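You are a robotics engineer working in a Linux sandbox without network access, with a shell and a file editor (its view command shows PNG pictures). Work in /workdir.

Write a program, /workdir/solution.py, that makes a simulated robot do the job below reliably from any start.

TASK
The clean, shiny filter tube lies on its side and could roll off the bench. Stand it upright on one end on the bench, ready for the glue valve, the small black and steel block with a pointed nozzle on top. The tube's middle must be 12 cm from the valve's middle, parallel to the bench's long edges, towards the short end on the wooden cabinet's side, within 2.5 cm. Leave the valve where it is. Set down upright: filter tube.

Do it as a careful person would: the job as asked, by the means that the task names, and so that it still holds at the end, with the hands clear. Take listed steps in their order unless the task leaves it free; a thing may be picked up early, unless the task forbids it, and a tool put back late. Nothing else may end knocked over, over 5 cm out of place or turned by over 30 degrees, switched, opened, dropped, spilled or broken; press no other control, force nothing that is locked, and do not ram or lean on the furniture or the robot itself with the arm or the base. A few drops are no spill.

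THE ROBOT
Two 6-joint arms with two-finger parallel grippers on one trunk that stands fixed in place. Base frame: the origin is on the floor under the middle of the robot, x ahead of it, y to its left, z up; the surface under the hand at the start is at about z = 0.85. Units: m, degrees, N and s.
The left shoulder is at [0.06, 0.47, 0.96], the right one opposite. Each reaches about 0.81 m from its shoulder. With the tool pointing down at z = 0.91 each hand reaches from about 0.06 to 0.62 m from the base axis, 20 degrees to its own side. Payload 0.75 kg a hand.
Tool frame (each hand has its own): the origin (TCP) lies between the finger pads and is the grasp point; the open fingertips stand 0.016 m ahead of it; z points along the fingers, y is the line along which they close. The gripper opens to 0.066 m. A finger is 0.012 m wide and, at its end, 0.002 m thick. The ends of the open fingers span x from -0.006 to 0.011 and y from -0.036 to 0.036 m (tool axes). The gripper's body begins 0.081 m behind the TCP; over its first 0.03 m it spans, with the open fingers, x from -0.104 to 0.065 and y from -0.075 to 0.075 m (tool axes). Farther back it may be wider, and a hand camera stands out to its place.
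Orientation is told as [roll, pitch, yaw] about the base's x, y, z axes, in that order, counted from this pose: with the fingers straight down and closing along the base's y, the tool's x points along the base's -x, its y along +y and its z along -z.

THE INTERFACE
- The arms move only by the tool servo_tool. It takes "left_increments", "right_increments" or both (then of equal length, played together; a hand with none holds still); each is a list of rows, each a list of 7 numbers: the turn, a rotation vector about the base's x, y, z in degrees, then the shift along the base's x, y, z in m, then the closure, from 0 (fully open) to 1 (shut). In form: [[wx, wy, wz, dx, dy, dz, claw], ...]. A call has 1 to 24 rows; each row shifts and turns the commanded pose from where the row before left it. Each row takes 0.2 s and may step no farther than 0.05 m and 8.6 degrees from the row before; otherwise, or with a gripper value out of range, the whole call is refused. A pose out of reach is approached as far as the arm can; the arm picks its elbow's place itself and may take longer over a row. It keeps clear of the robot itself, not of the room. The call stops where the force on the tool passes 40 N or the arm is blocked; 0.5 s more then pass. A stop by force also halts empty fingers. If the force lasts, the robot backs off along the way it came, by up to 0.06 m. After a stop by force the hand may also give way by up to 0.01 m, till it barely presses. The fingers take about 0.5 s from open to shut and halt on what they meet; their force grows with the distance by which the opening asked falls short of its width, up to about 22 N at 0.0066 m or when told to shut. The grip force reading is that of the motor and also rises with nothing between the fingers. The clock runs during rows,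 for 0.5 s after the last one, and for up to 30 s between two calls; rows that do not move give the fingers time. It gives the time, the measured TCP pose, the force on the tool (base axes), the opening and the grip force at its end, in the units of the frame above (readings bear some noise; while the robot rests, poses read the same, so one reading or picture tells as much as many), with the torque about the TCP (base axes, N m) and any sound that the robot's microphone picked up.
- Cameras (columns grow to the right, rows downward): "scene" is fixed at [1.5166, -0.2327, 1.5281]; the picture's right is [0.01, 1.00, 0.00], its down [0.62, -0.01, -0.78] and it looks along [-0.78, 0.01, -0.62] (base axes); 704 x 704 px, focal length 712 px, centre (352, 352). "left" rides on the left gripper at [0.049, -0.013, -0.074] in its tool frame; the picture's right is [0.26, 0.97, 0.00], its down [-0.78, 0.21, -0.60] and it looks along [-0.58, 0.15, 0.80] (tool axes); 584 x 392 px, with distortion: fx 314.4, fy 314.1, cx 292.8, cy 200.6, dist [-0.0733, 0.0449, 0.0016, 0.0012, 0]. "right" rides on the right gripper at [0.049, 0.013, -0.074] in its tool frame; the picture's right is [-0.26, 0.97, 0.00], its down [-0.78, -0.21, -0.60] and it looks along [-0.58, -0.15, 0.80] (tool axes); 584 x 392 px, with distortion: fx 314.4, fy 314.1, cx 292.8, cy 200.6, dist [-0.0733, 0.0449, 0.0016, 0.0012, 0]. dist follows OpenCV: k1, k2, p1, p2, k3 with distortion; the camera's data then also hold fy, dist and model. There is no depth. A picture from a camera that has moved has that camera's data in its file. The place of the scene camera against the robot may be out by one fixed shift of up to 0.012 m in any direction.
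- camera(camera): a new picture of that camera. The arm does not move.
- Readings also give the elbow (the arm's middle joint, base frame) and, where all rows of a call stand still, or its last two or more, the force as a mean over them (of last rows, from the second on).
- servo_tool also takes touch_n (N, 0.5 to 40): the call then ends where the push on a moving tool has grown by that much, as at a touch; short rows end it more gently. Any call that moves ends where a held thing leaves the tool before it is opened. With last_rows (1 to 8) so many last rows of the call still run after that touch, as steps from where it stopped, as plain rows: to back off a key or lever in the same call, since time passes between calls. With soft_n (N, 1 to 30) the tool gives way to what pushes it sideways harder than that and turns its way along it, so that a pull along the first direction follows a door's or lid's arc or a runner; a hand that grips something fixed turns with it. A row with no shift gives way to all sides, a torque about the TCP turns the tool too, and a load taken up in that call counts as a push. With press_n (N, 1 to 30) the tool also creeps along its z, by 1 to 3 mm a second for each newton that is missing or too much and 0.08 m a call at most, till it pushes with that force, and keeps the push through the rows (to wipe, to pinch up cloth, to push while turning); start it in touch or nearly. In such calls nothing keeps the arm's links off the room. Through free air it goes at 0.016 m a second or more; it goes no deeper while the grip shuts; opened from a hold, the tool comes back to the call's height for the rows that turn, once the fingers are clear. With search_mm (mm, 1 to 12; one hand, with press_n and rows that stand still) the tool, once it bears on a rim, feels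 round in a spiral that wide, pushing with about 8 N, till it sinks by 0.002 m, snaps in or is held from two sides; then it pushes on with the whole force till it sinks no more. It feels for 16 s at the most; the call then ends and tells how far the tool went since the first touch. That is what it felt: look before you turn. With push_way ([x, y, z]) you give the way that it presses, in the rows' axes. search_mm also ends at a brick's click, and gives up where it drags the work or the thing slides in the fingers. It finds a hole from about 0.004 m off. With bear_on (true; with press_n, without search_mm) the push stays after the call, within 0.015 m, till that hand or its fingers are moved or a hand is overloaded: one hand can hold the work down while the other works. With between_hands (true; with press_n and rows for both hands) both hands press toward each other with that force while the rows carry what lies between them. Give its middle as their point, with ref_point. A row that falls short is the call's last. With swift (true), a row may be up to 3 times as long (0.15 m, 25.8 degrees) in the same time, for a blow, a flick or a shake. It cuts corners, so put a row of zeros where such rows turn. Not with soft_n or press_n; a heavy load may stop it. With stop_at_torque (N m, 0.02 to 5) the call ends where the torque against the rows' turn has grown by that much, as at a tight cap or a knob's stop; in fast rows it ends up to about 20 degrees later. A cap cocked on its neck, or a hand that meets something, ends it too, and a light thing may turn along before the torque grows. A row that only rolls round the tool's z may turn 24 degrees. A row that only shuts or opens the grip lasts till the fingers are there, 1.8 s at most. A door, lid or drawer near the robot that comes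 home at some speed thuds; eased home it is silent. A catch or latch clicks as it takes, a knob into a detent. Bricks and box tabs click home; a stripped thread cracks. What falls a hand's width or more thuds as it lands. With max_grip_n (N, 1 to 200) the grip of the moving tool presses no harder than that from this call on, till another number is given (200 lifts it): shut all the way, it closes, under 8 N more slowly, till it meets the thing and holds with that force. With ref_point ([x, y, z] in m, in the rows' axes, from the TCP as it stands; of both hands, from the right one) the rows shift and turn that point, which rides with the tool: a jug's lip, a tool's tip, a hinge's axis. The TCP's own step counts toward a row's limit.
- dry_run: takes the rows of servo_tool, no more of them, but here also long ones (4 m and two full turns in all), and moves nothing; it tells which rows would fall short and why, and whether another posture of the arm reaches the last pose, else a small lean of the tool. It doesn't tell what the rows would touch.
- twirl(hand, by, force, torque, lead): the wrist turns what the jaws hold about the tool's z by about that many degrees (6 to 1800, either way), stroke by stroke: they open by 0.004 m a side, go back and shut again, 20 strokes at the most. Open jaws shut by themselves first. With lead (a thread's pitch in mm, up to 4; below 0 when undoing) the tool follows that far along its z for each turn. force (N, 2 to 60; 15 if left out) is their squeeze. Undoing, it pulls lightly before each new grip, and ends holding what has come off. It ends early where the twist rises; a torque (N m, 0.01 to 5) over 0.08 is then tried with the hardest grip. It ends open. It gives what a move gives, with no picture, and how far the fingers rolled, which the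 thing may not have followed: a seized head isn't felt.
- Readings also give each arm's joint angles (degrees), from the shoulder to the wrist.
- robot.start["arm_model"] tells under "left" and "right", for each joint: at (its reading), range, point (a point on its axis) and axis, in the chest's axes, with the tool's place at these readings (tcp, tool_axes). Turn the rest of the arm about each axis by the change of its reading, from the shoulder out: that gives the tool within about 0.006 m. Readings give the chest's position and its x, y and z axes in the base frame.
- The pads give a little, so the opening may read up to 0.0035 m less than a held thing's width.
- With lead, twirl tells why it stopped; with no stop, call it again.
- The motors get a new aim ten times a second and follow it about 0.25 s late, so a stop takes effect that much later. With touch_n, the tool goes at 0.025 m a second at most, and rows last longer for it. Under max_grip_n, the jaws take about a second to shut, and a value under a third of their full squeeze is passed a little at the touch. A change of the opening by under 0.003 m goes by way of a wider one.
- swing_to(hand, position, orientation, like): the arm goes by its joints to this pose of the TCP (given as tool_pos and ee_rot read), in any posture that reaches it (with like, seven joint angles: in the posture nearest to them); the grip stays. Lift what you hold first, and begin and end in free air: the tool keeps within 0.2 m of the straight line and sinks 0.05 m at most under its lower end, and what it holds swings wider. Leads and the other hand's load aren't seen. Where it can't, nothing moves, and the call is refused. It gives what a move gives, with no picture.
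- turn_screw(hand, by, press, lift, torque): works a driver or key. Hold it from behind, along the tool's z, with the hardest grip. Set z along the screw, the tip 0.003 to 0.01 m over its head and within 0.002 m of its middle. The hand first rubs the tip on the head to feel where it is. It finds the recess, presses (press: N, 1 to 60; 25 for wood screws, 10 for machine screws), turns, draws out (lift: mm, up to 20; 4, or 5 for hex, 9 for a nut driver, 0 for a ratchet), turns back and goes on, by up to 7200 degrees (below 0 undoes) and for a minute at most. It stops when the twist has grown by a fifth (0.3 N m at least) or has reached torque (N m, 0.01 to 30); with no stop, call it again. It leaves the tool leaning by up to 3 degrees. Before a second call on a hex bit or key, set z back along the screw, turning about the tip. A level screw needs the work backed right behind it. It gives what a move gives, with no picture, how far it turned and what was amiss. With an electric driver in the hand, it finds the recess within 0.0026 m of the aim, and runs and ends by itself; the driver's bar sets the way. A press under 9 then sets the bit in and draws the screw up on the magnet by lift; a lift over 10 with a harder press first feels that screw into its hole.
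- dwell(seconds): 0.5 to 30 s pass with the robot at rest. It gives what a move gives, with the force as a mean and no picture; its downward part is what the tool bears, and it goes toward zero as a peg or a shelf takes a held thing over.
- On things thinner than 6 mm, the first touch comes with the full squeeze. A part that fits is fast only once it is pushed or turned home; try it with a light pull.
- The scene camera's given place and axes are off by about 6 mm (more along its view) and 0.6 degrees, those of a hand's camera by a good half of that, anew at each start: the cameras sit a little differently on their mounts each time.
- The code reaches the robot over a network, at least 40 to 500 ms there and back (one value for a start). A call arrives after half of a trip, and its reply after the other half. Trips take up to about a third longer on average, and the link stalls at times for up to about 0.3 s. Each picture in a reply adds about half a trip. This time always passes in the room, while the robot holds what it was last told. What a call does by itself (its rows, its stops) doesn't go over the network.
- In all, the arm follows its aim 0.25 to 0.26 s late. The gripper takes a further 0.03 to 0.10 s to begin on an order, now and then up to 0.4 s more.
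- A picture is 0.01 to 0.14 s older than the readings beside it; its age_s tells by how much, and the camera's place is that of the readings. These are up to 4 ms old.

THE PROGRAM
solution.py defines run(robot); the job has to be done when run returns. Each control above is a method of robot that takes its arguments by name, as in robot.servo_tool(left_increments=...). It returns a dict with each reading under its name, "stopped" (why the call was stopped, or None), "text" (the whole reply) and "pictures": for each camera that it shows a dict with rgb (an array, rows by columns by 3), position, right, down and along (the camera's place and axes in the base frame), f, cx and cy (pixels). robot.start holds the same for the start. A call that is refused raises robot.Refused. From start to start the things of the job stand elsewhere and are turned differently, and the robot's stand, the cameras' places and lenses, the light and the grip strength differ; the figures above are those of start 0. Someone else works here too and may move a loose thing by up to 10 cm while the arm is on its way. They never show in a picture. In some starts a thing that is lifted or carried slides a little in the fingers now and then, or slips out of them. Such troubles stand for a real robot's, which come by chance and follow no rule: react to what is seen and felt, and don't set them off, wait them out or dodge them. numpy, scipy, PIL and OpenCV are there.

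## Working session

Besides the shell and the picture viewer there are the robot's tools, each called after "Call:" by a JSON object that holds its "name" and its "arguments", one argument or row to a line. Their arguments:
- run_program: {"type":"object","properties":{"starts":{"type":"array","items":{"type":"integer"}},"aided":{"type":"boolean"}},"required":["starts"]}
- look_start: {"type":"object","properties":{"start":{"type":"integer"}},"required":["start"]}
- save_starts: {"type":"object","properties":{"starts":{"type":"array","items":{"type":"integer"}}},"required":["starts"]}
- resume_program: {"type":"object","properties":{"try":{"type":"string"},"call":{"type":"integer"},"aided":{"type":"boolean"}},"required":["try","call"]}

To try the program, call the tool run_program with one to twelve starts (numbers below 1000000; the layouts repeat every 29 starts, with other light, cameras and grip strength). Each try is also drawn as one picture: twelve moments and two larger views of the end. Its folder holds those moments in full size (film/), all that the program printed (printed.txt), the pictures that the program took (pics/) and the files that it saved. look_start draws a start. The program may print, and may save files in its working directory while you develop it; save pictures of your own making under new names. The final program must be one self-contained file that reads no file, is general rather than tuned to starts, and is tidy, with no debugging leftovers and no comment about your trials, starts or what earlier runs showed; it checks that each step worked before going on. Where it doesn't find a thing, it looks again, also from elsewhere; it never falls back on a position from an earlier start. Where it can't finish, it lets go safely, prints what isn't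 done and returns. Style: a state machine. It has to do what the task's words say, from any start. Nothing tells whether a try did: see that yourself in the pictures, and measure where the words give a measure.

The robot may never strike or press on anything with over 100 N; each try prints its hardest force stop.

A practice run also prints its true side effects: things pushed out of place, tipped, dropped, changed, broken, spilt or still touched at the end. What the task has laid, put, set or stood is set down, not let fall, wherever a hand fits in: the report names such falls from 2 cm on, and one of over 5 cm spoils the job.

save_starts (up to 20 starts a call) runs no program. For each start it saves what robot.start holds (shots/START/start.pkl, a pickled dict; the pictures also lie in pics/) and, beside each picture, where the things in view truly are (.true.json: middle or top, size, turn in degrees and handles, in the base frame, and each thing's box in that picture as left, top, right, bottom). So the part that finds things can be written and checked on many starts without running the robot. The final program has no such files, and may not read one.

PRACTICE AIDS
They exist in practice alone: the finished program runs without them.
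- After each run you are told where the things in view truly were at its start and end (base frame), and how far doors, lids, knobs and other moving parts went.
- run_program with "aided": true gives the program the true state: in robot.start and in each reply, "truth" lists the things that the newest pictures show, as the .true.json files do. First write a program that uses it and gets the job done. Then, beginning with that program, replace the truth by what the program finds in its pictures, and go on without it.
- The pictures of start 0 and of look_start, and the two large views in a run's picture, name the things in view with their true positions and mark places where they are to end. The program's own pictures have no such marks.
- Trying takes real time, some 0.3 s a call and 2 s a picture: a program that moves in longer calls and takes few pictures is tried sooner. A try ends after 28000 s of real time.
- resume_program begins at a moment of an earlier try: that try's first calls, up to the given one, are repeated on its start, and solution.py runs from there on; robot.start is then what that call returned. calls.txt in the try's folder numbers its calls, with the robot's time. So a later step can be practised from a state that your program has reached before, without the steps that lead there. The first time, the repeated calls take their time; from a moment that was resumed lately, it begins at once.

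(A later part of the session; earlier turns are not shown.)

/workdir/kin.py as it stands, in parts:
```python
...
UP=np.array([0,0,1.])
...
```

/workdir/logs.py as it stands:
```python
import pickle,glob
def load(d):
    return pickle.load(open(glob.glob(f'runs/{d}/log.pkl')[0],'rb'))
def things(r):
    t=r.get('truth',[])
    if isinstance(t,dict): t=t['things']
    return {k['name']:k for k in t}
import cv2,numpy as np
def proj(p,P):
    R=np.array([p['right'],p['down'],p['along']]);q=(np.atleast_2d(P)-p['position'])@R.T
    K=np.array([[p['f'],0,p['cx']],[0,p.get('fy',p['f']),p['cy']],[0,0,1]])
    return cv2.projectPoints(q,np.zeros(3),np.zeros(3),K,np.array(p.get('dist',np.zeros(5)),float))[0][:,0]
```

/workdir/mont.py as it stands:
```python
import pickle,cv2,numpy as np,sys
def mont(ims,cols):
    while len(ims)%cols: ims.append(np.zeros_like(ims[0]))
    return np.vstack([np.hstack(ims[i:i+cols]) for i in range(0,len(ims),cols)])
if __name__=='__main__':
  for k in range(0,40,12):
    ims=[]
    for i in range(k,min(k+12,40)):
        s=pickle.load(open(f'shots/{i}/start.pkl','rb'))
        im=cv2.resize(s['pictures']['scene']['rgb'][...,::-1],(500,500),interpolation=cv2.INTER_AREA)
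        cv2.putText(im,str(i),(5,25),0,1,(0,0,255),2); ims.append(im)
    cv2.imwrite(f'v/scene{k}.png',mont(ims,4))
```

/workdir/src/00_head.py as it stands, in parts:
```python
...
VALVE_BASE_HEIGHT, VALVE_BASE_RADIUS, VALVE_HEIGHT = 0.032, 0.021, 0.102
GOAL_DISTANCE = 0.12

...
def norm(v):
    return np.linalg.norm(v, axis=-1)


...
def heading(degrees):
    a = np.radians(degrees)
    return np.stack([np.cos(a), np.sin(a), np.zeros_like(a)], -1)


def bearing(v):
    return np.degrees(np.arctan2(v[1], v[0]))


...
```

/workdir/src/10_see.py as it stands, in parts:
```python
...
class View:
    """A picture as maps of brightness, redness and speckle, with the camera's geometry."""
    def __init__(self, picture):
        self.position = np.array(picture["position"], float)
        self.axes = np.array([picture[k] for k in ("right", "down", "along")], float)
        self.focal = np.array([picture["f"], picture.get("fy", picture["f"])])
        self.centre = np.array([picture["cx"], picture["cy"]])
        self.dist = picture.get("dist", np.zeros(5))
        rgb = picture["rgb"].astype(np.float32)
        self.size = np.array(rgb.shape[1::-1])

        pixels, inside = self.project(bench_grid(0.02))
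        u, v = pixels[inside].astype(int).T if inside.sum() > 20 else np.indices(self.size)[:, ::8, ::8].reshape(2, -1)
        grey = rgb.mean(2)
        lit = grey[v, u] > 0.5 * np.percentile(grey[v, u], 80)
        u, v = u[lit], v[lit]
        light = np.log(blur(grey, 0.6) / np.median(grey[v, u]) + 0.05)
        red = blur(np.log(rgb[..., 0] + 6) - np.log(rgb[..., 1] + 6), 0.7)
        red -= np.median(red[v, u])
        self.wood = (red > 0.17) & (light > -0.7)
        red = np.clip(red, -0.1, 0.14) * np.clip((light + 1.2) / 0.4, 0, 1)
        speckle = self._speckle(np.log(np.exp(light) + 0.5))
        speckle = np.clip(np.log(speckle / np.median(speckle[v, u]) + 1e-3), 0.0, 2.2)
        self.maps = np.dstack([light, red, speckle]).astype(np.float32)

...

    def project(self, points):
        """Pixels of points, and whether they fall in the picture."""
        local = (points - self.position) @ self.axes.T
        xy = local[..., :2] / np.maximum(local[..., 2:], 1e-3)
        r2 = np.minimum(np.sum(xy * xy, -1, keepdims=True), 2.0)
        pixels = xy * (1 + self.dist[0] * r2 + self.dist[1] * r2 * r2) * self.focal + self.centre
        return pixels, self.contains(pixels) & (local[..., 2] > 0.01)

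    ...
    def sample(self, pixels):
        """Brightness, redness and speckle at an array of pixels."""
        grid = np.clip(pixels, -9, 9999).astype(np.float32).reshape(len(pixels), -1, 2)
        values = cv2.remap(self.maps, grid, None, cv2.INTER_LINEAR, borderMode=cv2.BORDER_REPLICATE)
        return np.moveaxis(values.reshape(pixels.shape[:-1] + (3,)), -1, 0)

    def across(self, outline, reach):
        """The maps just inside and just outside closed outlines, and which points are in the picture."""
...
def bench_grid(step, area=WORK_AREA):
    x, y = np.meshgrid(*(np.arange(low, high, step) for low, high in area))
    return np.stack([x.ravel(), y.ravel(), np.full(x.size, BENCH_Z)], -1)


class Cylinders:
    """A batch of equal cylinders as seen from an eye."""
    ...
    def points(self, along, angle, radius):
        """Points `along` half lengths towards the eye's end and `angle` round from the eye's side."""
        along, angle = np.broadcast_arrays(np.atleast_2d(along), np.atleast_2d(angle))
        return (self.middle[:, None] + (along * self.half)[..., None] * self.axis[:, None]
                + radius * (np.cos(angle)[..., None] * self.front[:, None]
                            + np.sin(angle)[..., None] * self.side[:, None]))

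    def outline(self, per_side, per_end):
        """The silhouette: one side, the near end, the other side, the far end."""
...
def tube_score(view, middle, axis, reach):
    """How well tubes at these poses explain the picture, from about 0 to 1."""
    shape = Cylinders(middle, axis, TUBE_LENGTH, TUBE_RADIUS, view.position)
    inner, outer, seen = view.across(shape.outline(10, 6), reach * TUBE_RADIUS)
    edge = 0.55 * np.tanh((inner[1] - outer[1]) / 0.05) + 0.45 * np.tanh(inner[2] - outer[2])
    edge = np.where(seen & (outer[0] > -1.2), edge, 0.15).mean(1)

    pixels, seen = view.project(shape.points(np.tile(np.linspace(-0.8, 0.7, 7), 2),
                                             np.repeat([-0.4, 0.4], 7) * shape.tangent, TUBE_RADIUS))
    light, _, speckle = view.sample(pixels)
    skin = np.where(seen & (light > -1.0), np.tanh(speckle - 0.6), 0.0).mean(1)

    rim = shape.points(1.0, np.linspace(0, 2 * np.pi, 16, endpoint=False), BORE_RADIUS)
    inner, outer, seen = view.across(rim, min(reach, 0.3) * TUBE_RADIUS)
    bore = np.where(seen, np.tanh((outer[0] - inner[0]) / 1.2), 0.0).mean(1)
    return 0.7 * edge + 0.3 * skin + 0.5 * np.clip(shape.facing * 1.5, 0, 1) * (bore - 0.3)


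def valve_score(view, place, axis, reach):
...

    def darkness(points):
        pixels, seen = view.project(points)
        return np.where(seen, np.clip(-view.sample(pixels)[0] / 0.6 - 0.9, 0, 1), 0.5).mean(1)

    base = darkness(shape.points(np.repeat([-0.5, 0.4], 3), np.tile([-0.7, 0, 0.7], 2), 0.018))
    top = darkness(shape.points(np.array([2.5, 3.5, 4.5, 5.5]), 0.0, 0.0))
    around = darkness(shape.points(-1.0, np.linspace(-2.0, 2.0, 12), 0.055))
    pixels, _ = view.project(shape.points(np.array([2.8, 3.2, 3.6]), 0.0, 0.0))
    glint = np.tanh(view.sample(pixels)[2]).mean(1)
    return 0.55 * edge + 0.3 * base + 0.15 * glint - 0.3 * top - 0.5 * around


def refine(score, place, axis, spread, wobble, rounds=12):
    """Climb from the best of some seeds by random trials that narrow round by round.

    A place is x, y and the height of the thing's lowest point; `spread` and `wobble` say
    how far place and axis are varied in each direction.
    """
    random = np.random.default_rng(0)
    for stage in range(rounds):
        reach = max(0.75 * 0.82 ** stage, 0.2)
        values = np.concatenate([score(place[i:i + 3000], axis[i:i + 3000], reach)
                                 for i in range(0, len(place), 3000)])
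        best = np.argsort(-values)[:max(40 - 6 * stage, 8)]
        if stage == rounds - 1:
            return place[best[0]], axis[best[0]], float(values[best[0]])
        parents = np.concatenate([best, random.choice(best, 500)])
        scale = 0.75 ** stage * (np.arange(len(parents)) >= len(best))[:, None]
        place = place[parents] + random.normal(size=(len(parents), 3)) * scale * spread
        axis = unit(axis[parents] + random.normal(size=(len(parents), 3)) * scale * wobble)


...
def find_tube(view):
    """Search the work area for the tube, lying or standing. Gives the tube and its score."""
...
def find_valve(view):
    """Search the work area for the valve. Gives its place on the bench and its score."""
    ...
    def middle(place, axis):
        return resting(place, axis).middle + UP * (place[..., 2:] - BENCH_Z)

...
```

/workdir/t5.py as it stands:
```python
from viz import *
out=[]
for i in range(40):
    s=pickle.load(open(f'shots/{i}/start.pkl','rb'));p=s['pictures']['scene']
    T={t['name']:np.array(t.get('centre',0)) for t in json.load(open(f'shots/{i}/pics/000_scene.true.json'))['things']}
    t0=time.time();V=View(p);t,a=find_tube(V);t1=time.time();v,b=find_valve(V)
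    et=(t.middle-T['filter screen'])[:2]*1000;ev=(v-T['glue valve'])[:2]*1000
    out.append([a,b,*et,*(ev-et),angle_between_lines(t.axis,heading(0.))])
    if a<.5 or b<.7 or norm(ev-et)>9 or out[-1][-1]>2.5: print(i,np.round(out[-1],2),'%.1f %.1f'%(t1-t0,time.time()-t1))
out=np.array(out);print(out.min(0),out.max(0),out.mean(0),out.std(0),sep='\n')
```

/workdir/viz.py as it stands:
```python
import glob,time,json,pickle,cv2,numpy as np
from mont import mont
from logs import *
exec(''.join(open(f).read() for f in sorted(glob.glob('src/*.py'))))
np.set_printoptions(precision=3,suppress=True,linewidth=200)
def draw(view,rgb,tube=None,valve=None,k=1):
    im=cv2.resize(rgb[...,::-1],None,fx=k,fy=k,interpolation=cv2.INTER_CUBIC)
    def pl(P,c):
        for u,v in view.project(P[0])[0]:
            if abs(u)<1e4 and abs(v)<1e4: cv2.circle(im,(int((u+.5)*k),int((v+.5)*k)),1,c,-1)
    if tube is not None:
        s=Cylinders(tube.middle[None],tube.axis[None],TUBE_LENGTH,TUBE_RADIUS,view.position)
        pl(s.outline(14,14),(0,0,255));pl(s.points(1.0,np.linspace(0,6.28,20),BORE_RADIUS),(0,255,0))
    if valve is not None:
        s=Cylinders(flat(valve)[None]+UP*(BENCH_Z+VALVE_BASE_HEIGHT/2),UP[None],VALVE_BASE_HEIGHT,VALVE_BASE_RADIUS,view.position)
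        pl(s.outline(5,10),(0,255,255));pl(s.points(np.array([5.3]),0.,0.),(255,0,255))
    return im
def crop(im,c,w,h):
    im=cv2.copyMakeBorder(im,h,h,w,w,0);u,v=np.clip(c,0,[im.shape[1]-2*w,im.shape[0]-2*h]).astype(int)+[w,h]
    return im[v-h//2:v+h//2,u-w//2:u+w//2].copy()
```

View /workdir/v/a.png

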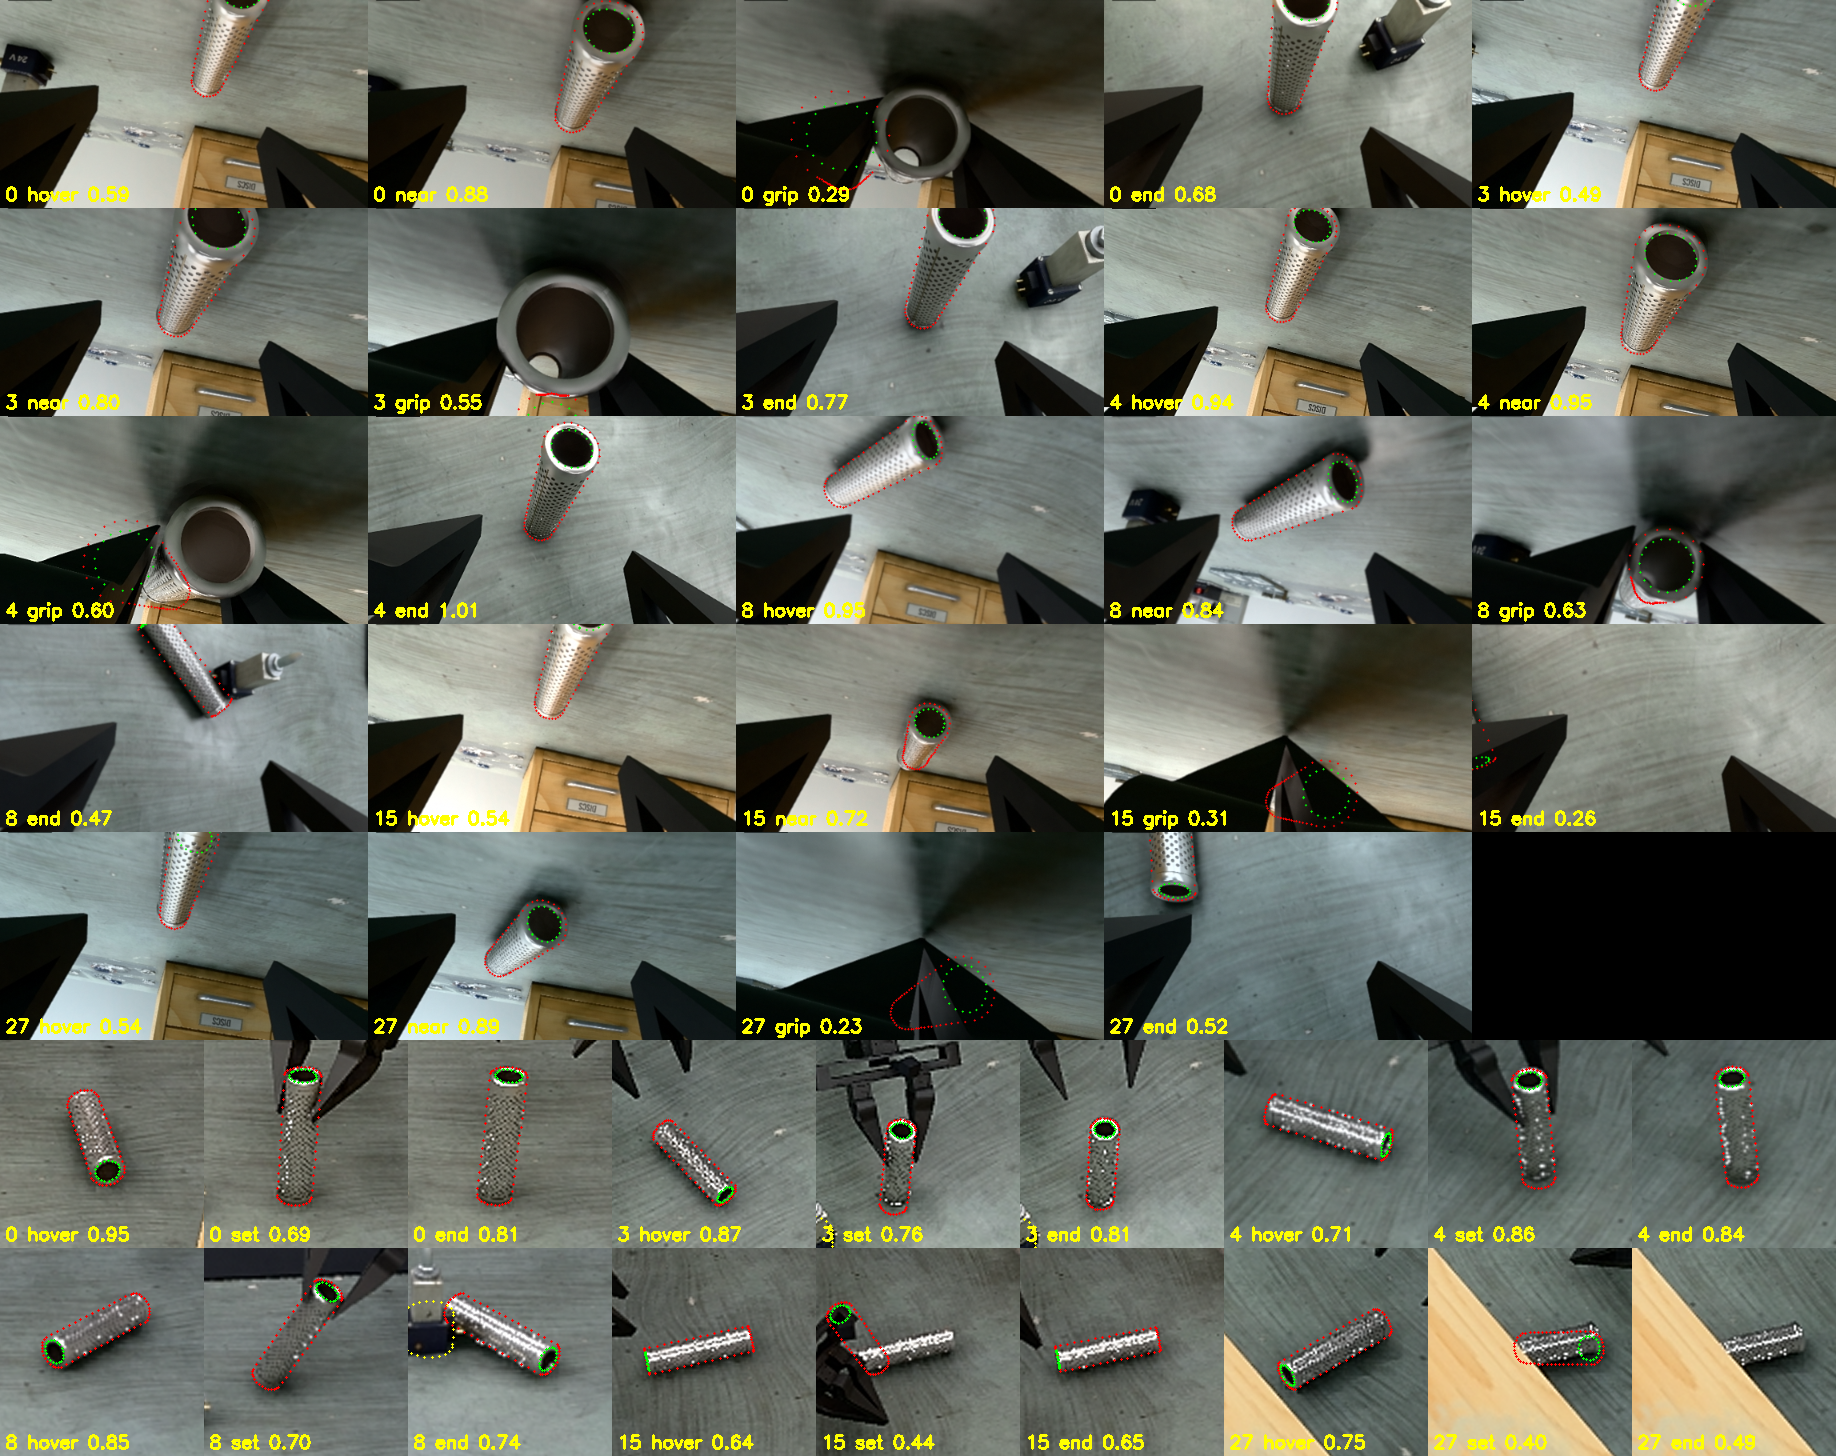

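```bash
cd /workdir; python3 - <<'E'
s=open('src/10_see.py').read()
s=s.replace('''        self.wood = (red > 0.17) & (light > -0.7)
''','''        self.grey = np.uint8(grey)
        self.wood = cv2.morphologyEx(np.uint8((red > 0.13) & (light > -0.7)), cv2.MORPH_OPEN, np.ones((9, 9)))
''')
s=s.replace('''    def project(self, points):''','''    def hide(self, mask):
        """Count these pixels as covered, as the robot's black parts are."""
        self.maps[mask > 0] = (-2.0, 0.0, 0.0)

    def hide_valve(self, valve):
        shape = Cylinders(valve[None] + UP * 0.04, UP[None], 0.08, VALVE_BASE_RADIUS, self.position)
        pixels, seen = self.project(shape.outline(2, 8)[0])
        if seen.any():
            self.hide(cv2.fillConvexPoly(np.zeros_like(self.wood), np.int32(pixels), 1))

    def to_bench(self, pixels):
        """Where the rays through pixels of an undistorted picture meet the bench's plane."""
        rays = np.append((pixels - self.centre) / self.focal, np.ones((len(pixels), 1)), 1) @ self.axes
        return self.position + rays * (BENCH_Z - self.position[2]) / np.minimum(rays[:, 2:], -1e-3)

    def project(self, points):''')
s=s.replace("inner, outer, seen = view.across(rim, min(reach, 0.3) * TUBE_RADIUS)","inner, outer, seen = view.across(rim, min(reach ** 1.7, 0.3) * TUBE_RADIUS)")
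s+='''
def find_cabinet(view):
    """The wooden cabinet's footprint: the places over which a whole upright line looks like wood."""
    places = bench_grid(0.01, ((0.4, 1.3), (-1.0, 1.0)))
    pixels, seen = view.project(places[:, None] + UP * np.linspace(0.01, 0.28, 7)[:, None])
    wood = cv2.morphologyEx(view.wood, cv2.MORPH_CLOSE, np.ones((15, 15)))
    count, labels, stats, _ = cv2.connectedComponentsWithStats(wood)
    if count < 2:
        return None
    rows, columns = np.nonzero(labels == 1 + np.argmax(stats[1:, cv2.CC_STAT_AREA]))
    wood = cv2.fillConvexPoly(np.zeros_like(wood), cv2.convexHull(np.int32(np.c_[columns, rows])), 1)
    u, v = np.moveaxis(np.where(seen[..., None], pixels, 0).astype(int), -1, 0)
    footprint = places[np.all((wood[v, u] > 0) | ~seen, 1) & (seen.sum(1) >= 5)]
    return footprint if len(footprint) > 20 else None


def find_long_edge(view):
    """The direction of the bench's long edges, which run across the robot's front.

    The bench's edges and those of the furniture on it are all along or square to it.
    """
    lines = cv2.createLineSegmentDetector().detect(view.grey)[0].reshape(-1, 2, 2)
    lines = lines[norm(lines[:, 1] - lines[:, 0]) > 40]
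    weights = norm(lines[:, 1] - lines[:, 0]) ** 2
    spans = view.to_bench(lines[:, 1]) - view.to_bench(lines[:, 0])
    trials = np.arange(-30, 30, 0.2)
    misses = (bearing(spans.T) - trials[:, None] + 45) % 90 - 45
    return heading(90 + trials[np.argmax(np.exp(-(misses / 1.5) ** 2) @ weights)])

'''
open('src/10_see.py','w').write(s)
E
cat > t7.py <<'E'
from viz import *
for i in range(40):
    s=pickle.load(open(f'shots/{i}/start.pkl','rb'));p=s['pictures']['scene']
    T={t['name']:np.array(t.get('centre',t.get('top',0))) for t in json.load(open(f'shots/{i}/pics/000_scene.true.json'))['things']}
    V=View(p);F=find_cabinet(V);e=find_long_edge(V);B=T['bench middle']
    v,b=find_valve(V);V.hide_valve(v);V.hide(V.wood);t,a=find_tube(V)
    g=v+[0,.12,0];px,seen=V.project(g+UP*np.array([[0],[.05],[.11]]));hid=V.wood[px[:,1].astype(int),px[:,0].astype(int)]
    # best false tube / valve once the true one is blanked
    sh=Cylinders(t.middle[None],t.axis[None],.13,.022,V.position);V.hide(cv2.fillConvexPoly(np.zeros_like(V.wood),np.int32(V.project(sh.outline(2,8)[0])[0]),1))
    t2,a2=find_tube(V)
    W=View(p);m=cv2.circle(np.zeros_like(V.wood),tuple(int(k) for k in V.project(v+UP*.03)[0]),32,1,-1);W.maps[m>0]=0;v2,b2=find_valve(W)
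    print(i,'cab',(F.min(0)-B)[:2].round(2),len(F),'edge %.1f'%(bearing(e)-90),'hid',hid.sum(),'tube %.2f/%.2f valve %.2f/%.2f'%(a,a2,b,b2))
E
python3 t7.py
```

```text
0 cab [-0.4   0.26] 847 edge 0.4 hid 0 tube 0.96/0.24 valve 0.85/0.35
1 cab [-0.32  0.25] 1582 edge 1.2 hid 0 tube 0.91/0.28 valve 0.81/0.35
2 cab [-0.25  0.26] 3243 edge 0.2 hid 0 tube 0.77/0.18 valve 0.69/0.23
3 cab [-0.15  0.23] 1829 edge -0.0 hid 0 tube 0.86/0.25 valve 0.74/0.31
4 cab [-0.24  0.28] 2621 edge -0.0 hid 0 tube 0.70/0.26 valve 0.70/0.25
5 cab [-0.23  0.27] 780 edge -0.4 hid 0 tube 0.87/0.32 valve 0.81/0.35
6 cab [-0.31  0.23] 2131 edge -0.2 hid 0 tube 0.90/0.29 valve 0.76/0.41
7 cab [-0.45  0.24] 1110 edge -1.4 hid 0 tube 0.90/0.28 valve 0.83/0.36
8 cab [-0.4   0.26] 1160 edge -0.0 hid 0 tube 0.88/0.36 valve 0.81/0.33
9 cab [-0.19  0.25] 3988 edge 0.2 hid 0 tube 0.73/0.20 valve 0.71/0.20
10 cab [-0.25  0.27] 2876 edge 0.4 hid 0 tube 0.90/0.28 valve 0.73/0.23
11 cab [-0.29  0.25] 2445 edge -0.0 hid 0 tube 0.83/0.19 valve 0.71/0.27
12 cab [-0.21  0.25] 2807 edge -0.2 hid 0 tube 0.72/0.23 valve 0.70/0.27
13 cab [-0.21  0.25] 3109 edge -0.0 hid 0 tube 0.80/0.21 valve 0.71/0.31
14 cab [-0.38  0.25] 1786 edge -1.0 hid 0 tube 0.89/0.26 valve 0.73/0.29
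15 cab [-0.19  0.27] 5207 edge 0.4 hid 0 tube 0.64/0.36 valve 0.76/0.55
16 cab [-0.4   0.27] 2306 edge -0.4 hid 0 tube 0.97/0.25 valve 0.85/0.53
17 cab [-0.36  0.25] 609 edge -0.4 hid 0 tube 0.86/0.28 valve 0.78/0.38
18 cab [-0.31  0.23] 4422 edge 0.2 hid 0 tube 0.84/0.17 valve 0.73/0.26
19 cab [-0.11  0.24] 5097 edge -0.4 hid 0 tube 0.65/0.35 valve 0.74/0.32
20 cab [-0.4   0.24] 994 edge 0.2 hid 0 tube 0.83/0.28 valve 0.82/0.37
21 cab [-0.32  0.26] 4130 edge 0.6 hid 0 tube 0.82/0.26 valve 0.70/0.23
22 cab [-0.07  0.26] 4340 edge -0.2 hid 0 tube 0.66/0.34 valve 0.61/0.28
23 cab [-0.39  0.25] 2071 edge -0.0 hid 0 tube 0.86/0.27 valve 0.74/0.29
24 cab [-0.4   0.26] 2192 edge -0.0 hid 0 tube 0.94/0.25 valve 0.73/0.29
25 cab [-0.32  0.26] 3280 edge -0.4 hid 0 tube 0.82/0.18 valve 0.73/0.26
26 cab [-0.4   0.27] 763 edge -0.0 hid 0 tube 0.91/0.25 valve 0.85/0.53
27 cab [-0.15  0.19] 1941 edge -0.2 hid 0 tube 0.75/0.26 valve 0.81/0.49
28 cab [-0.09  0.09] 1518 edge -0.0 hid 0 tube 0.66/0.37 valve 0.83/0.48
29 cab [-0.29  0.25] 2618 edge -0.2 hid 0 tube 0.84/0.26 valve 0.80/0.31
30 cab [-0.16  0.25] 2950 edge 0.6 hid 0 tube 0.68/0.24 valve 0.72/0.30
31 cab [-0.08  0.08] 859 edge 0.6 hid 0 tube 0.59/0.39 valve 0.67/0.63
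32 cab [-0.29  0.25] 2486 edge -0.2 hid 0 tube 0.89/0.28 valve 0.79/0.31
33 cab [-0.37  0.25] 2759 edge -0.2 hid 0 tube 0.91/0.19 valve 0.76/0.32
34 cab [-0.24  0.24] 1804 edge -0.2 hid 0 tube 0.84/0.28 valve 0.76/0.30
35 cab [-0.28  0.24] 3515 edge -0.4 hid 0 tube 0.78/0.24 valve 0.69/0.20
36 cab [-0.29  0.25] 2592 edge 0.2 hid 0 tube 0.82/0.27 valve 0.72/0.26
37 cab [-0.33  0.28] 2504 edge -0.0 hid 0 tube 0.81/0.15 valve 0.70/0.23
38 cab [-0.18  0.25] 5142 edge -0.0 hid 0 tube 0.65/0.26 valve 0.74/0.23
39 cab [-0.3   0.23] 2942 edge 1.2 hid 0 tube 0.94/0.30 valve 0.75/0.32
```

```bash
cd /workdir; sed -i 's/np.linspace(0.01, 0.28, 7)/np.linspace(0.01, CABINET_HEIGHT - 0.01, 8)/' src/10_see.py; sed -i 's/^GOAL_DISTANCE = 0.12/CABINET_HEIGHT = 0.37\nGOAL_DISTANCE = 0.12/' src/00_head.py
cat > t8.py <<'E'
from viz import *
ims=[];o=[]
for i in range(40):
    s=pickle.load(open(f'shots/{i}/start.pkl','rb'));p=s['pictures']['scene']
    T={t['name']:np.array(t.get('centre',t.get('top',0))) for t in json.load(open(f'shots/{i}/pics/000_scene.true.json'))['things']}
    V=View(p);F=find_cabinet(V);B=T['bench middle'];o.append('%d:%s'%(i,None if F is None else (F.min(0)-B)[:2].round(2)))
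    v,b=find_valve(V)
    W=View(p);m=cv2.circle(np.zeros_like(V.wood),tuple(int(k) for k in V.project(v+UP*.03)[0]),32,1,-1);W.maps[m>0]=0;v2,b2=find_valve(W)
    if b2>0.45 or b<0.68:
        for vv,bb in((v,b),(v2,b2)):
            im=crop(draw(V,p['rgb'],None,vv,2),V.project(vv)[0]*2,200,200);cv2.putText(im,'%d %.2f'%(i,bb),(5,195),0,.6,(0,255,255),2);ims.append(im)
print(*o)
cv2.imwrite('v/a.png',mont(ims,8))
E
python3 t8.py
```

```text
0:[-0.4   0.26] 1:[-0.3   0.25] 2:[-0.23  0.26] 3:[-0.13  0.23] 4:[-0.23  0.28] 5:[-0.09  0.27] 6:[-0.3   0.23] 7:[-0.41  0.24] 8:[-0.4   0.26] 9:[-0.12  0.25] 10:[-0.15  0.27] 11:[-0.27  0.25] 12:[-0.2   0.25] 13:[-0.2   0.25] 14:[-0.39  0.25] 15:[-0.17  0.27] 16:[-0.4   0.27] 17:[-0.33  0.24] 18:[-0.29  0.23] 19:[-0.1   0.24] 20:[-0.4   0.23] 21:[-0.35  0.26] 22:[-0.07  0.26] 23:[-0.36  0.25] 24:[-0.4   0.26] 25:[-0.36  0.26] 26:[-0.4   0.27] 27:[-0.11  0.24] 28:[-0.08  0.11] 29:[-0.27  0.25] 30:[-0.15  0.25] 31:[-0.09  0.1 ] 32:[-0.27  0.25] 33:[-0.31  0.25] 34:[-0.23  0.24] 35:[-0.26  0.24] 36:[-0.27  0.25] 37:[-0.31  0.28] 38:[-0.14  0.25] 39:[-0.22  0.23]
```

View /workdir/v/a.png

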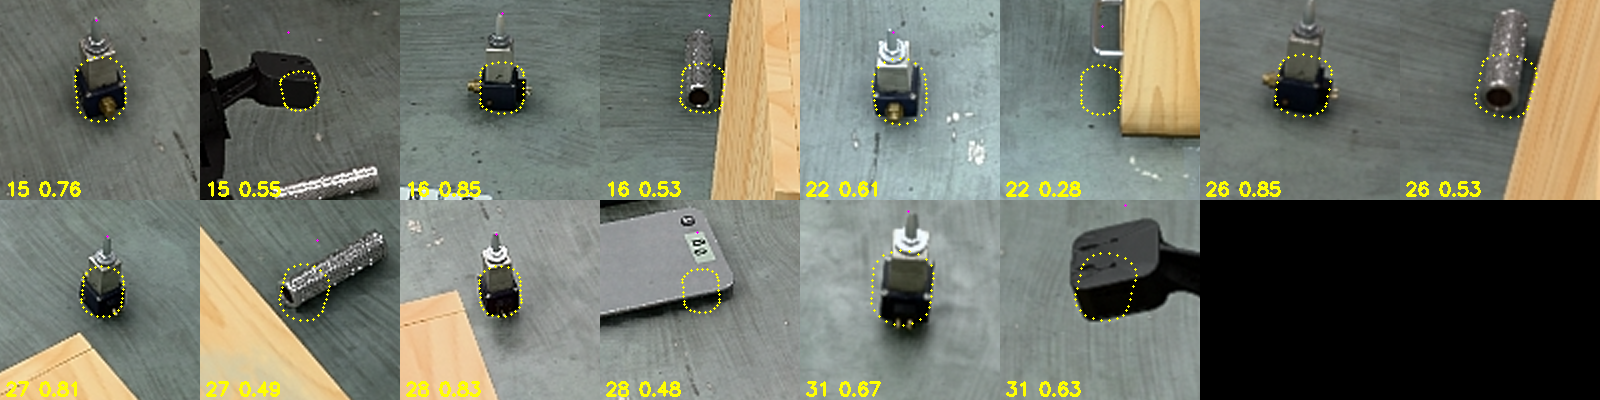

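```bash
cd /workdir; python3 - <<'E'
s=open('src/10_see.py').read()
a=s.index("    def darkness(points):");b=s.index("def refine(")
s=s[:a]+'''    def darkness(points):
        pixels, seen = view.project(points)
        return np.where(seen, np.clip(-view.sample(pixels)[0] / 0.6 - 0.9, 0, 1), 0.3)

    base = darkness(shape.points(np.repeat([-0.5, 0.4], 4), np.tile([-0.9, -0.5, 0.5, 0.9], 2), 0.017)).mean(1)
    top = darkness(shape.points(np.array([3.5, 4.5, 5.5]), 0.0, 0.0)).mean(1)
    beside = darkness(shape.points(0.0, np.linspace(-2.3, 2.3, 24), 0.06))
    beside = np.sort(beside, 1)[:, -4:].mean(1)
    pixels, _ = view.project(shape.points(np.array([2.8, 3.2, 3.6]), 0.0, 0.0))
    glint = np.tanh(view.sample(pixels)[2]).mean(1)
    return 0.5 * edge + 0.55 * base + 0.25 * glint - 0.3 * top - 0.25 * beside - 0.2


'''+s[b:]
s=s.replace("& (seen.sum(1) >= 5)]","& seen[:, -1] & (seen.sum(1) >= 4)]")
open('src/10_see.py','w').write(s)
E
python3 t8.py; python3 t7.py | awk '{print $NF}' | tr '\n' ' '; python3 t5.py | tail -4
```

```text
0:[-0.21  0.26] 1:[-0.14  0.24] 2:[-0.12  0.26] 3:[-0.1   0.23] 4:[-0.15  0.28] 5:[-0.09  0.27] 6:[-0.13  0.23] 7:[-0.15  0.24] 8:[-0.27  0.26] 9:[-0.12  0.25] 10:[-0.15  0.27] 11:[-0.12  0.25] 12:[-0.12  0.25] 13:[-0.1   0.25] 14:[-0.13  0.25] 15:[-0.17  0.27] 16:[-0.16  0.27] 17:[-0.13  0.23] 18:[-0.11  0.23] 19:[-0.1   0.24] 20:[-0.17  0.22] 21:[-0.16  0.26] 22:[-0.07  0.26] 23:[-0.13  0.25] 24:[-0.19  0.26] 25:[-0.18  0.26] 26:[-0.19  0.26] 27:[-0.11  0.24] 28:[-0.08  0.24] 29:[-0.13  0.25] 30:[-0.1   0.25] 31:[-0.1   0.22] 32:[-0.15  0.25] 33:[-0.19  0.25] 34:[-0.11  0.24] 35:[-0.12  0.24] 36:[-0.12  0.25] 37:[-0.14  0.28] 38:[-0.14  0.25] 39:[-0.17  0.23]
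0.96/0.40 0.92/0.36 0.76/0.13 0.86/0.27 0.78/0.14 0.92/0.34 0.87/0.37 0.92/0.33 0.92/0.36 0.79/0.12 0.85/0.18 0.82/0.21 0.78/0.17 0.83/0.26 0.83/0.22 0.83/0.52 0.96/0.49 0.88/0.34 0.81/0.16 0.80/0.23 0.93/0.35 0.78/0.16 0.72/0.16 0.89/0.25 0.85/0.25 0.81/0.15 0.96/0.47 0.93/0.43 0.96/0.51 0.87/0.30 0.77/0.19 0.78/0.58 0.91/0.26 0.88/0.23 0.85/0.26 0.78/0.11 0.80/0.22 0.79/0.11 0.77/0.15 0.86/0.27 [  0.585   0.718 -32.368 -35.019  -4.879  -6.497   0.008]
[ 0.971  0.964 20.988 29.452  9.196 11.039  2.685]
[ 0.814  0.849 -1.127 -2.311  0.037  1.524  0.562]
[ 0.099  0.065 11.221 13.552  2.993  4.361  0.558]
```

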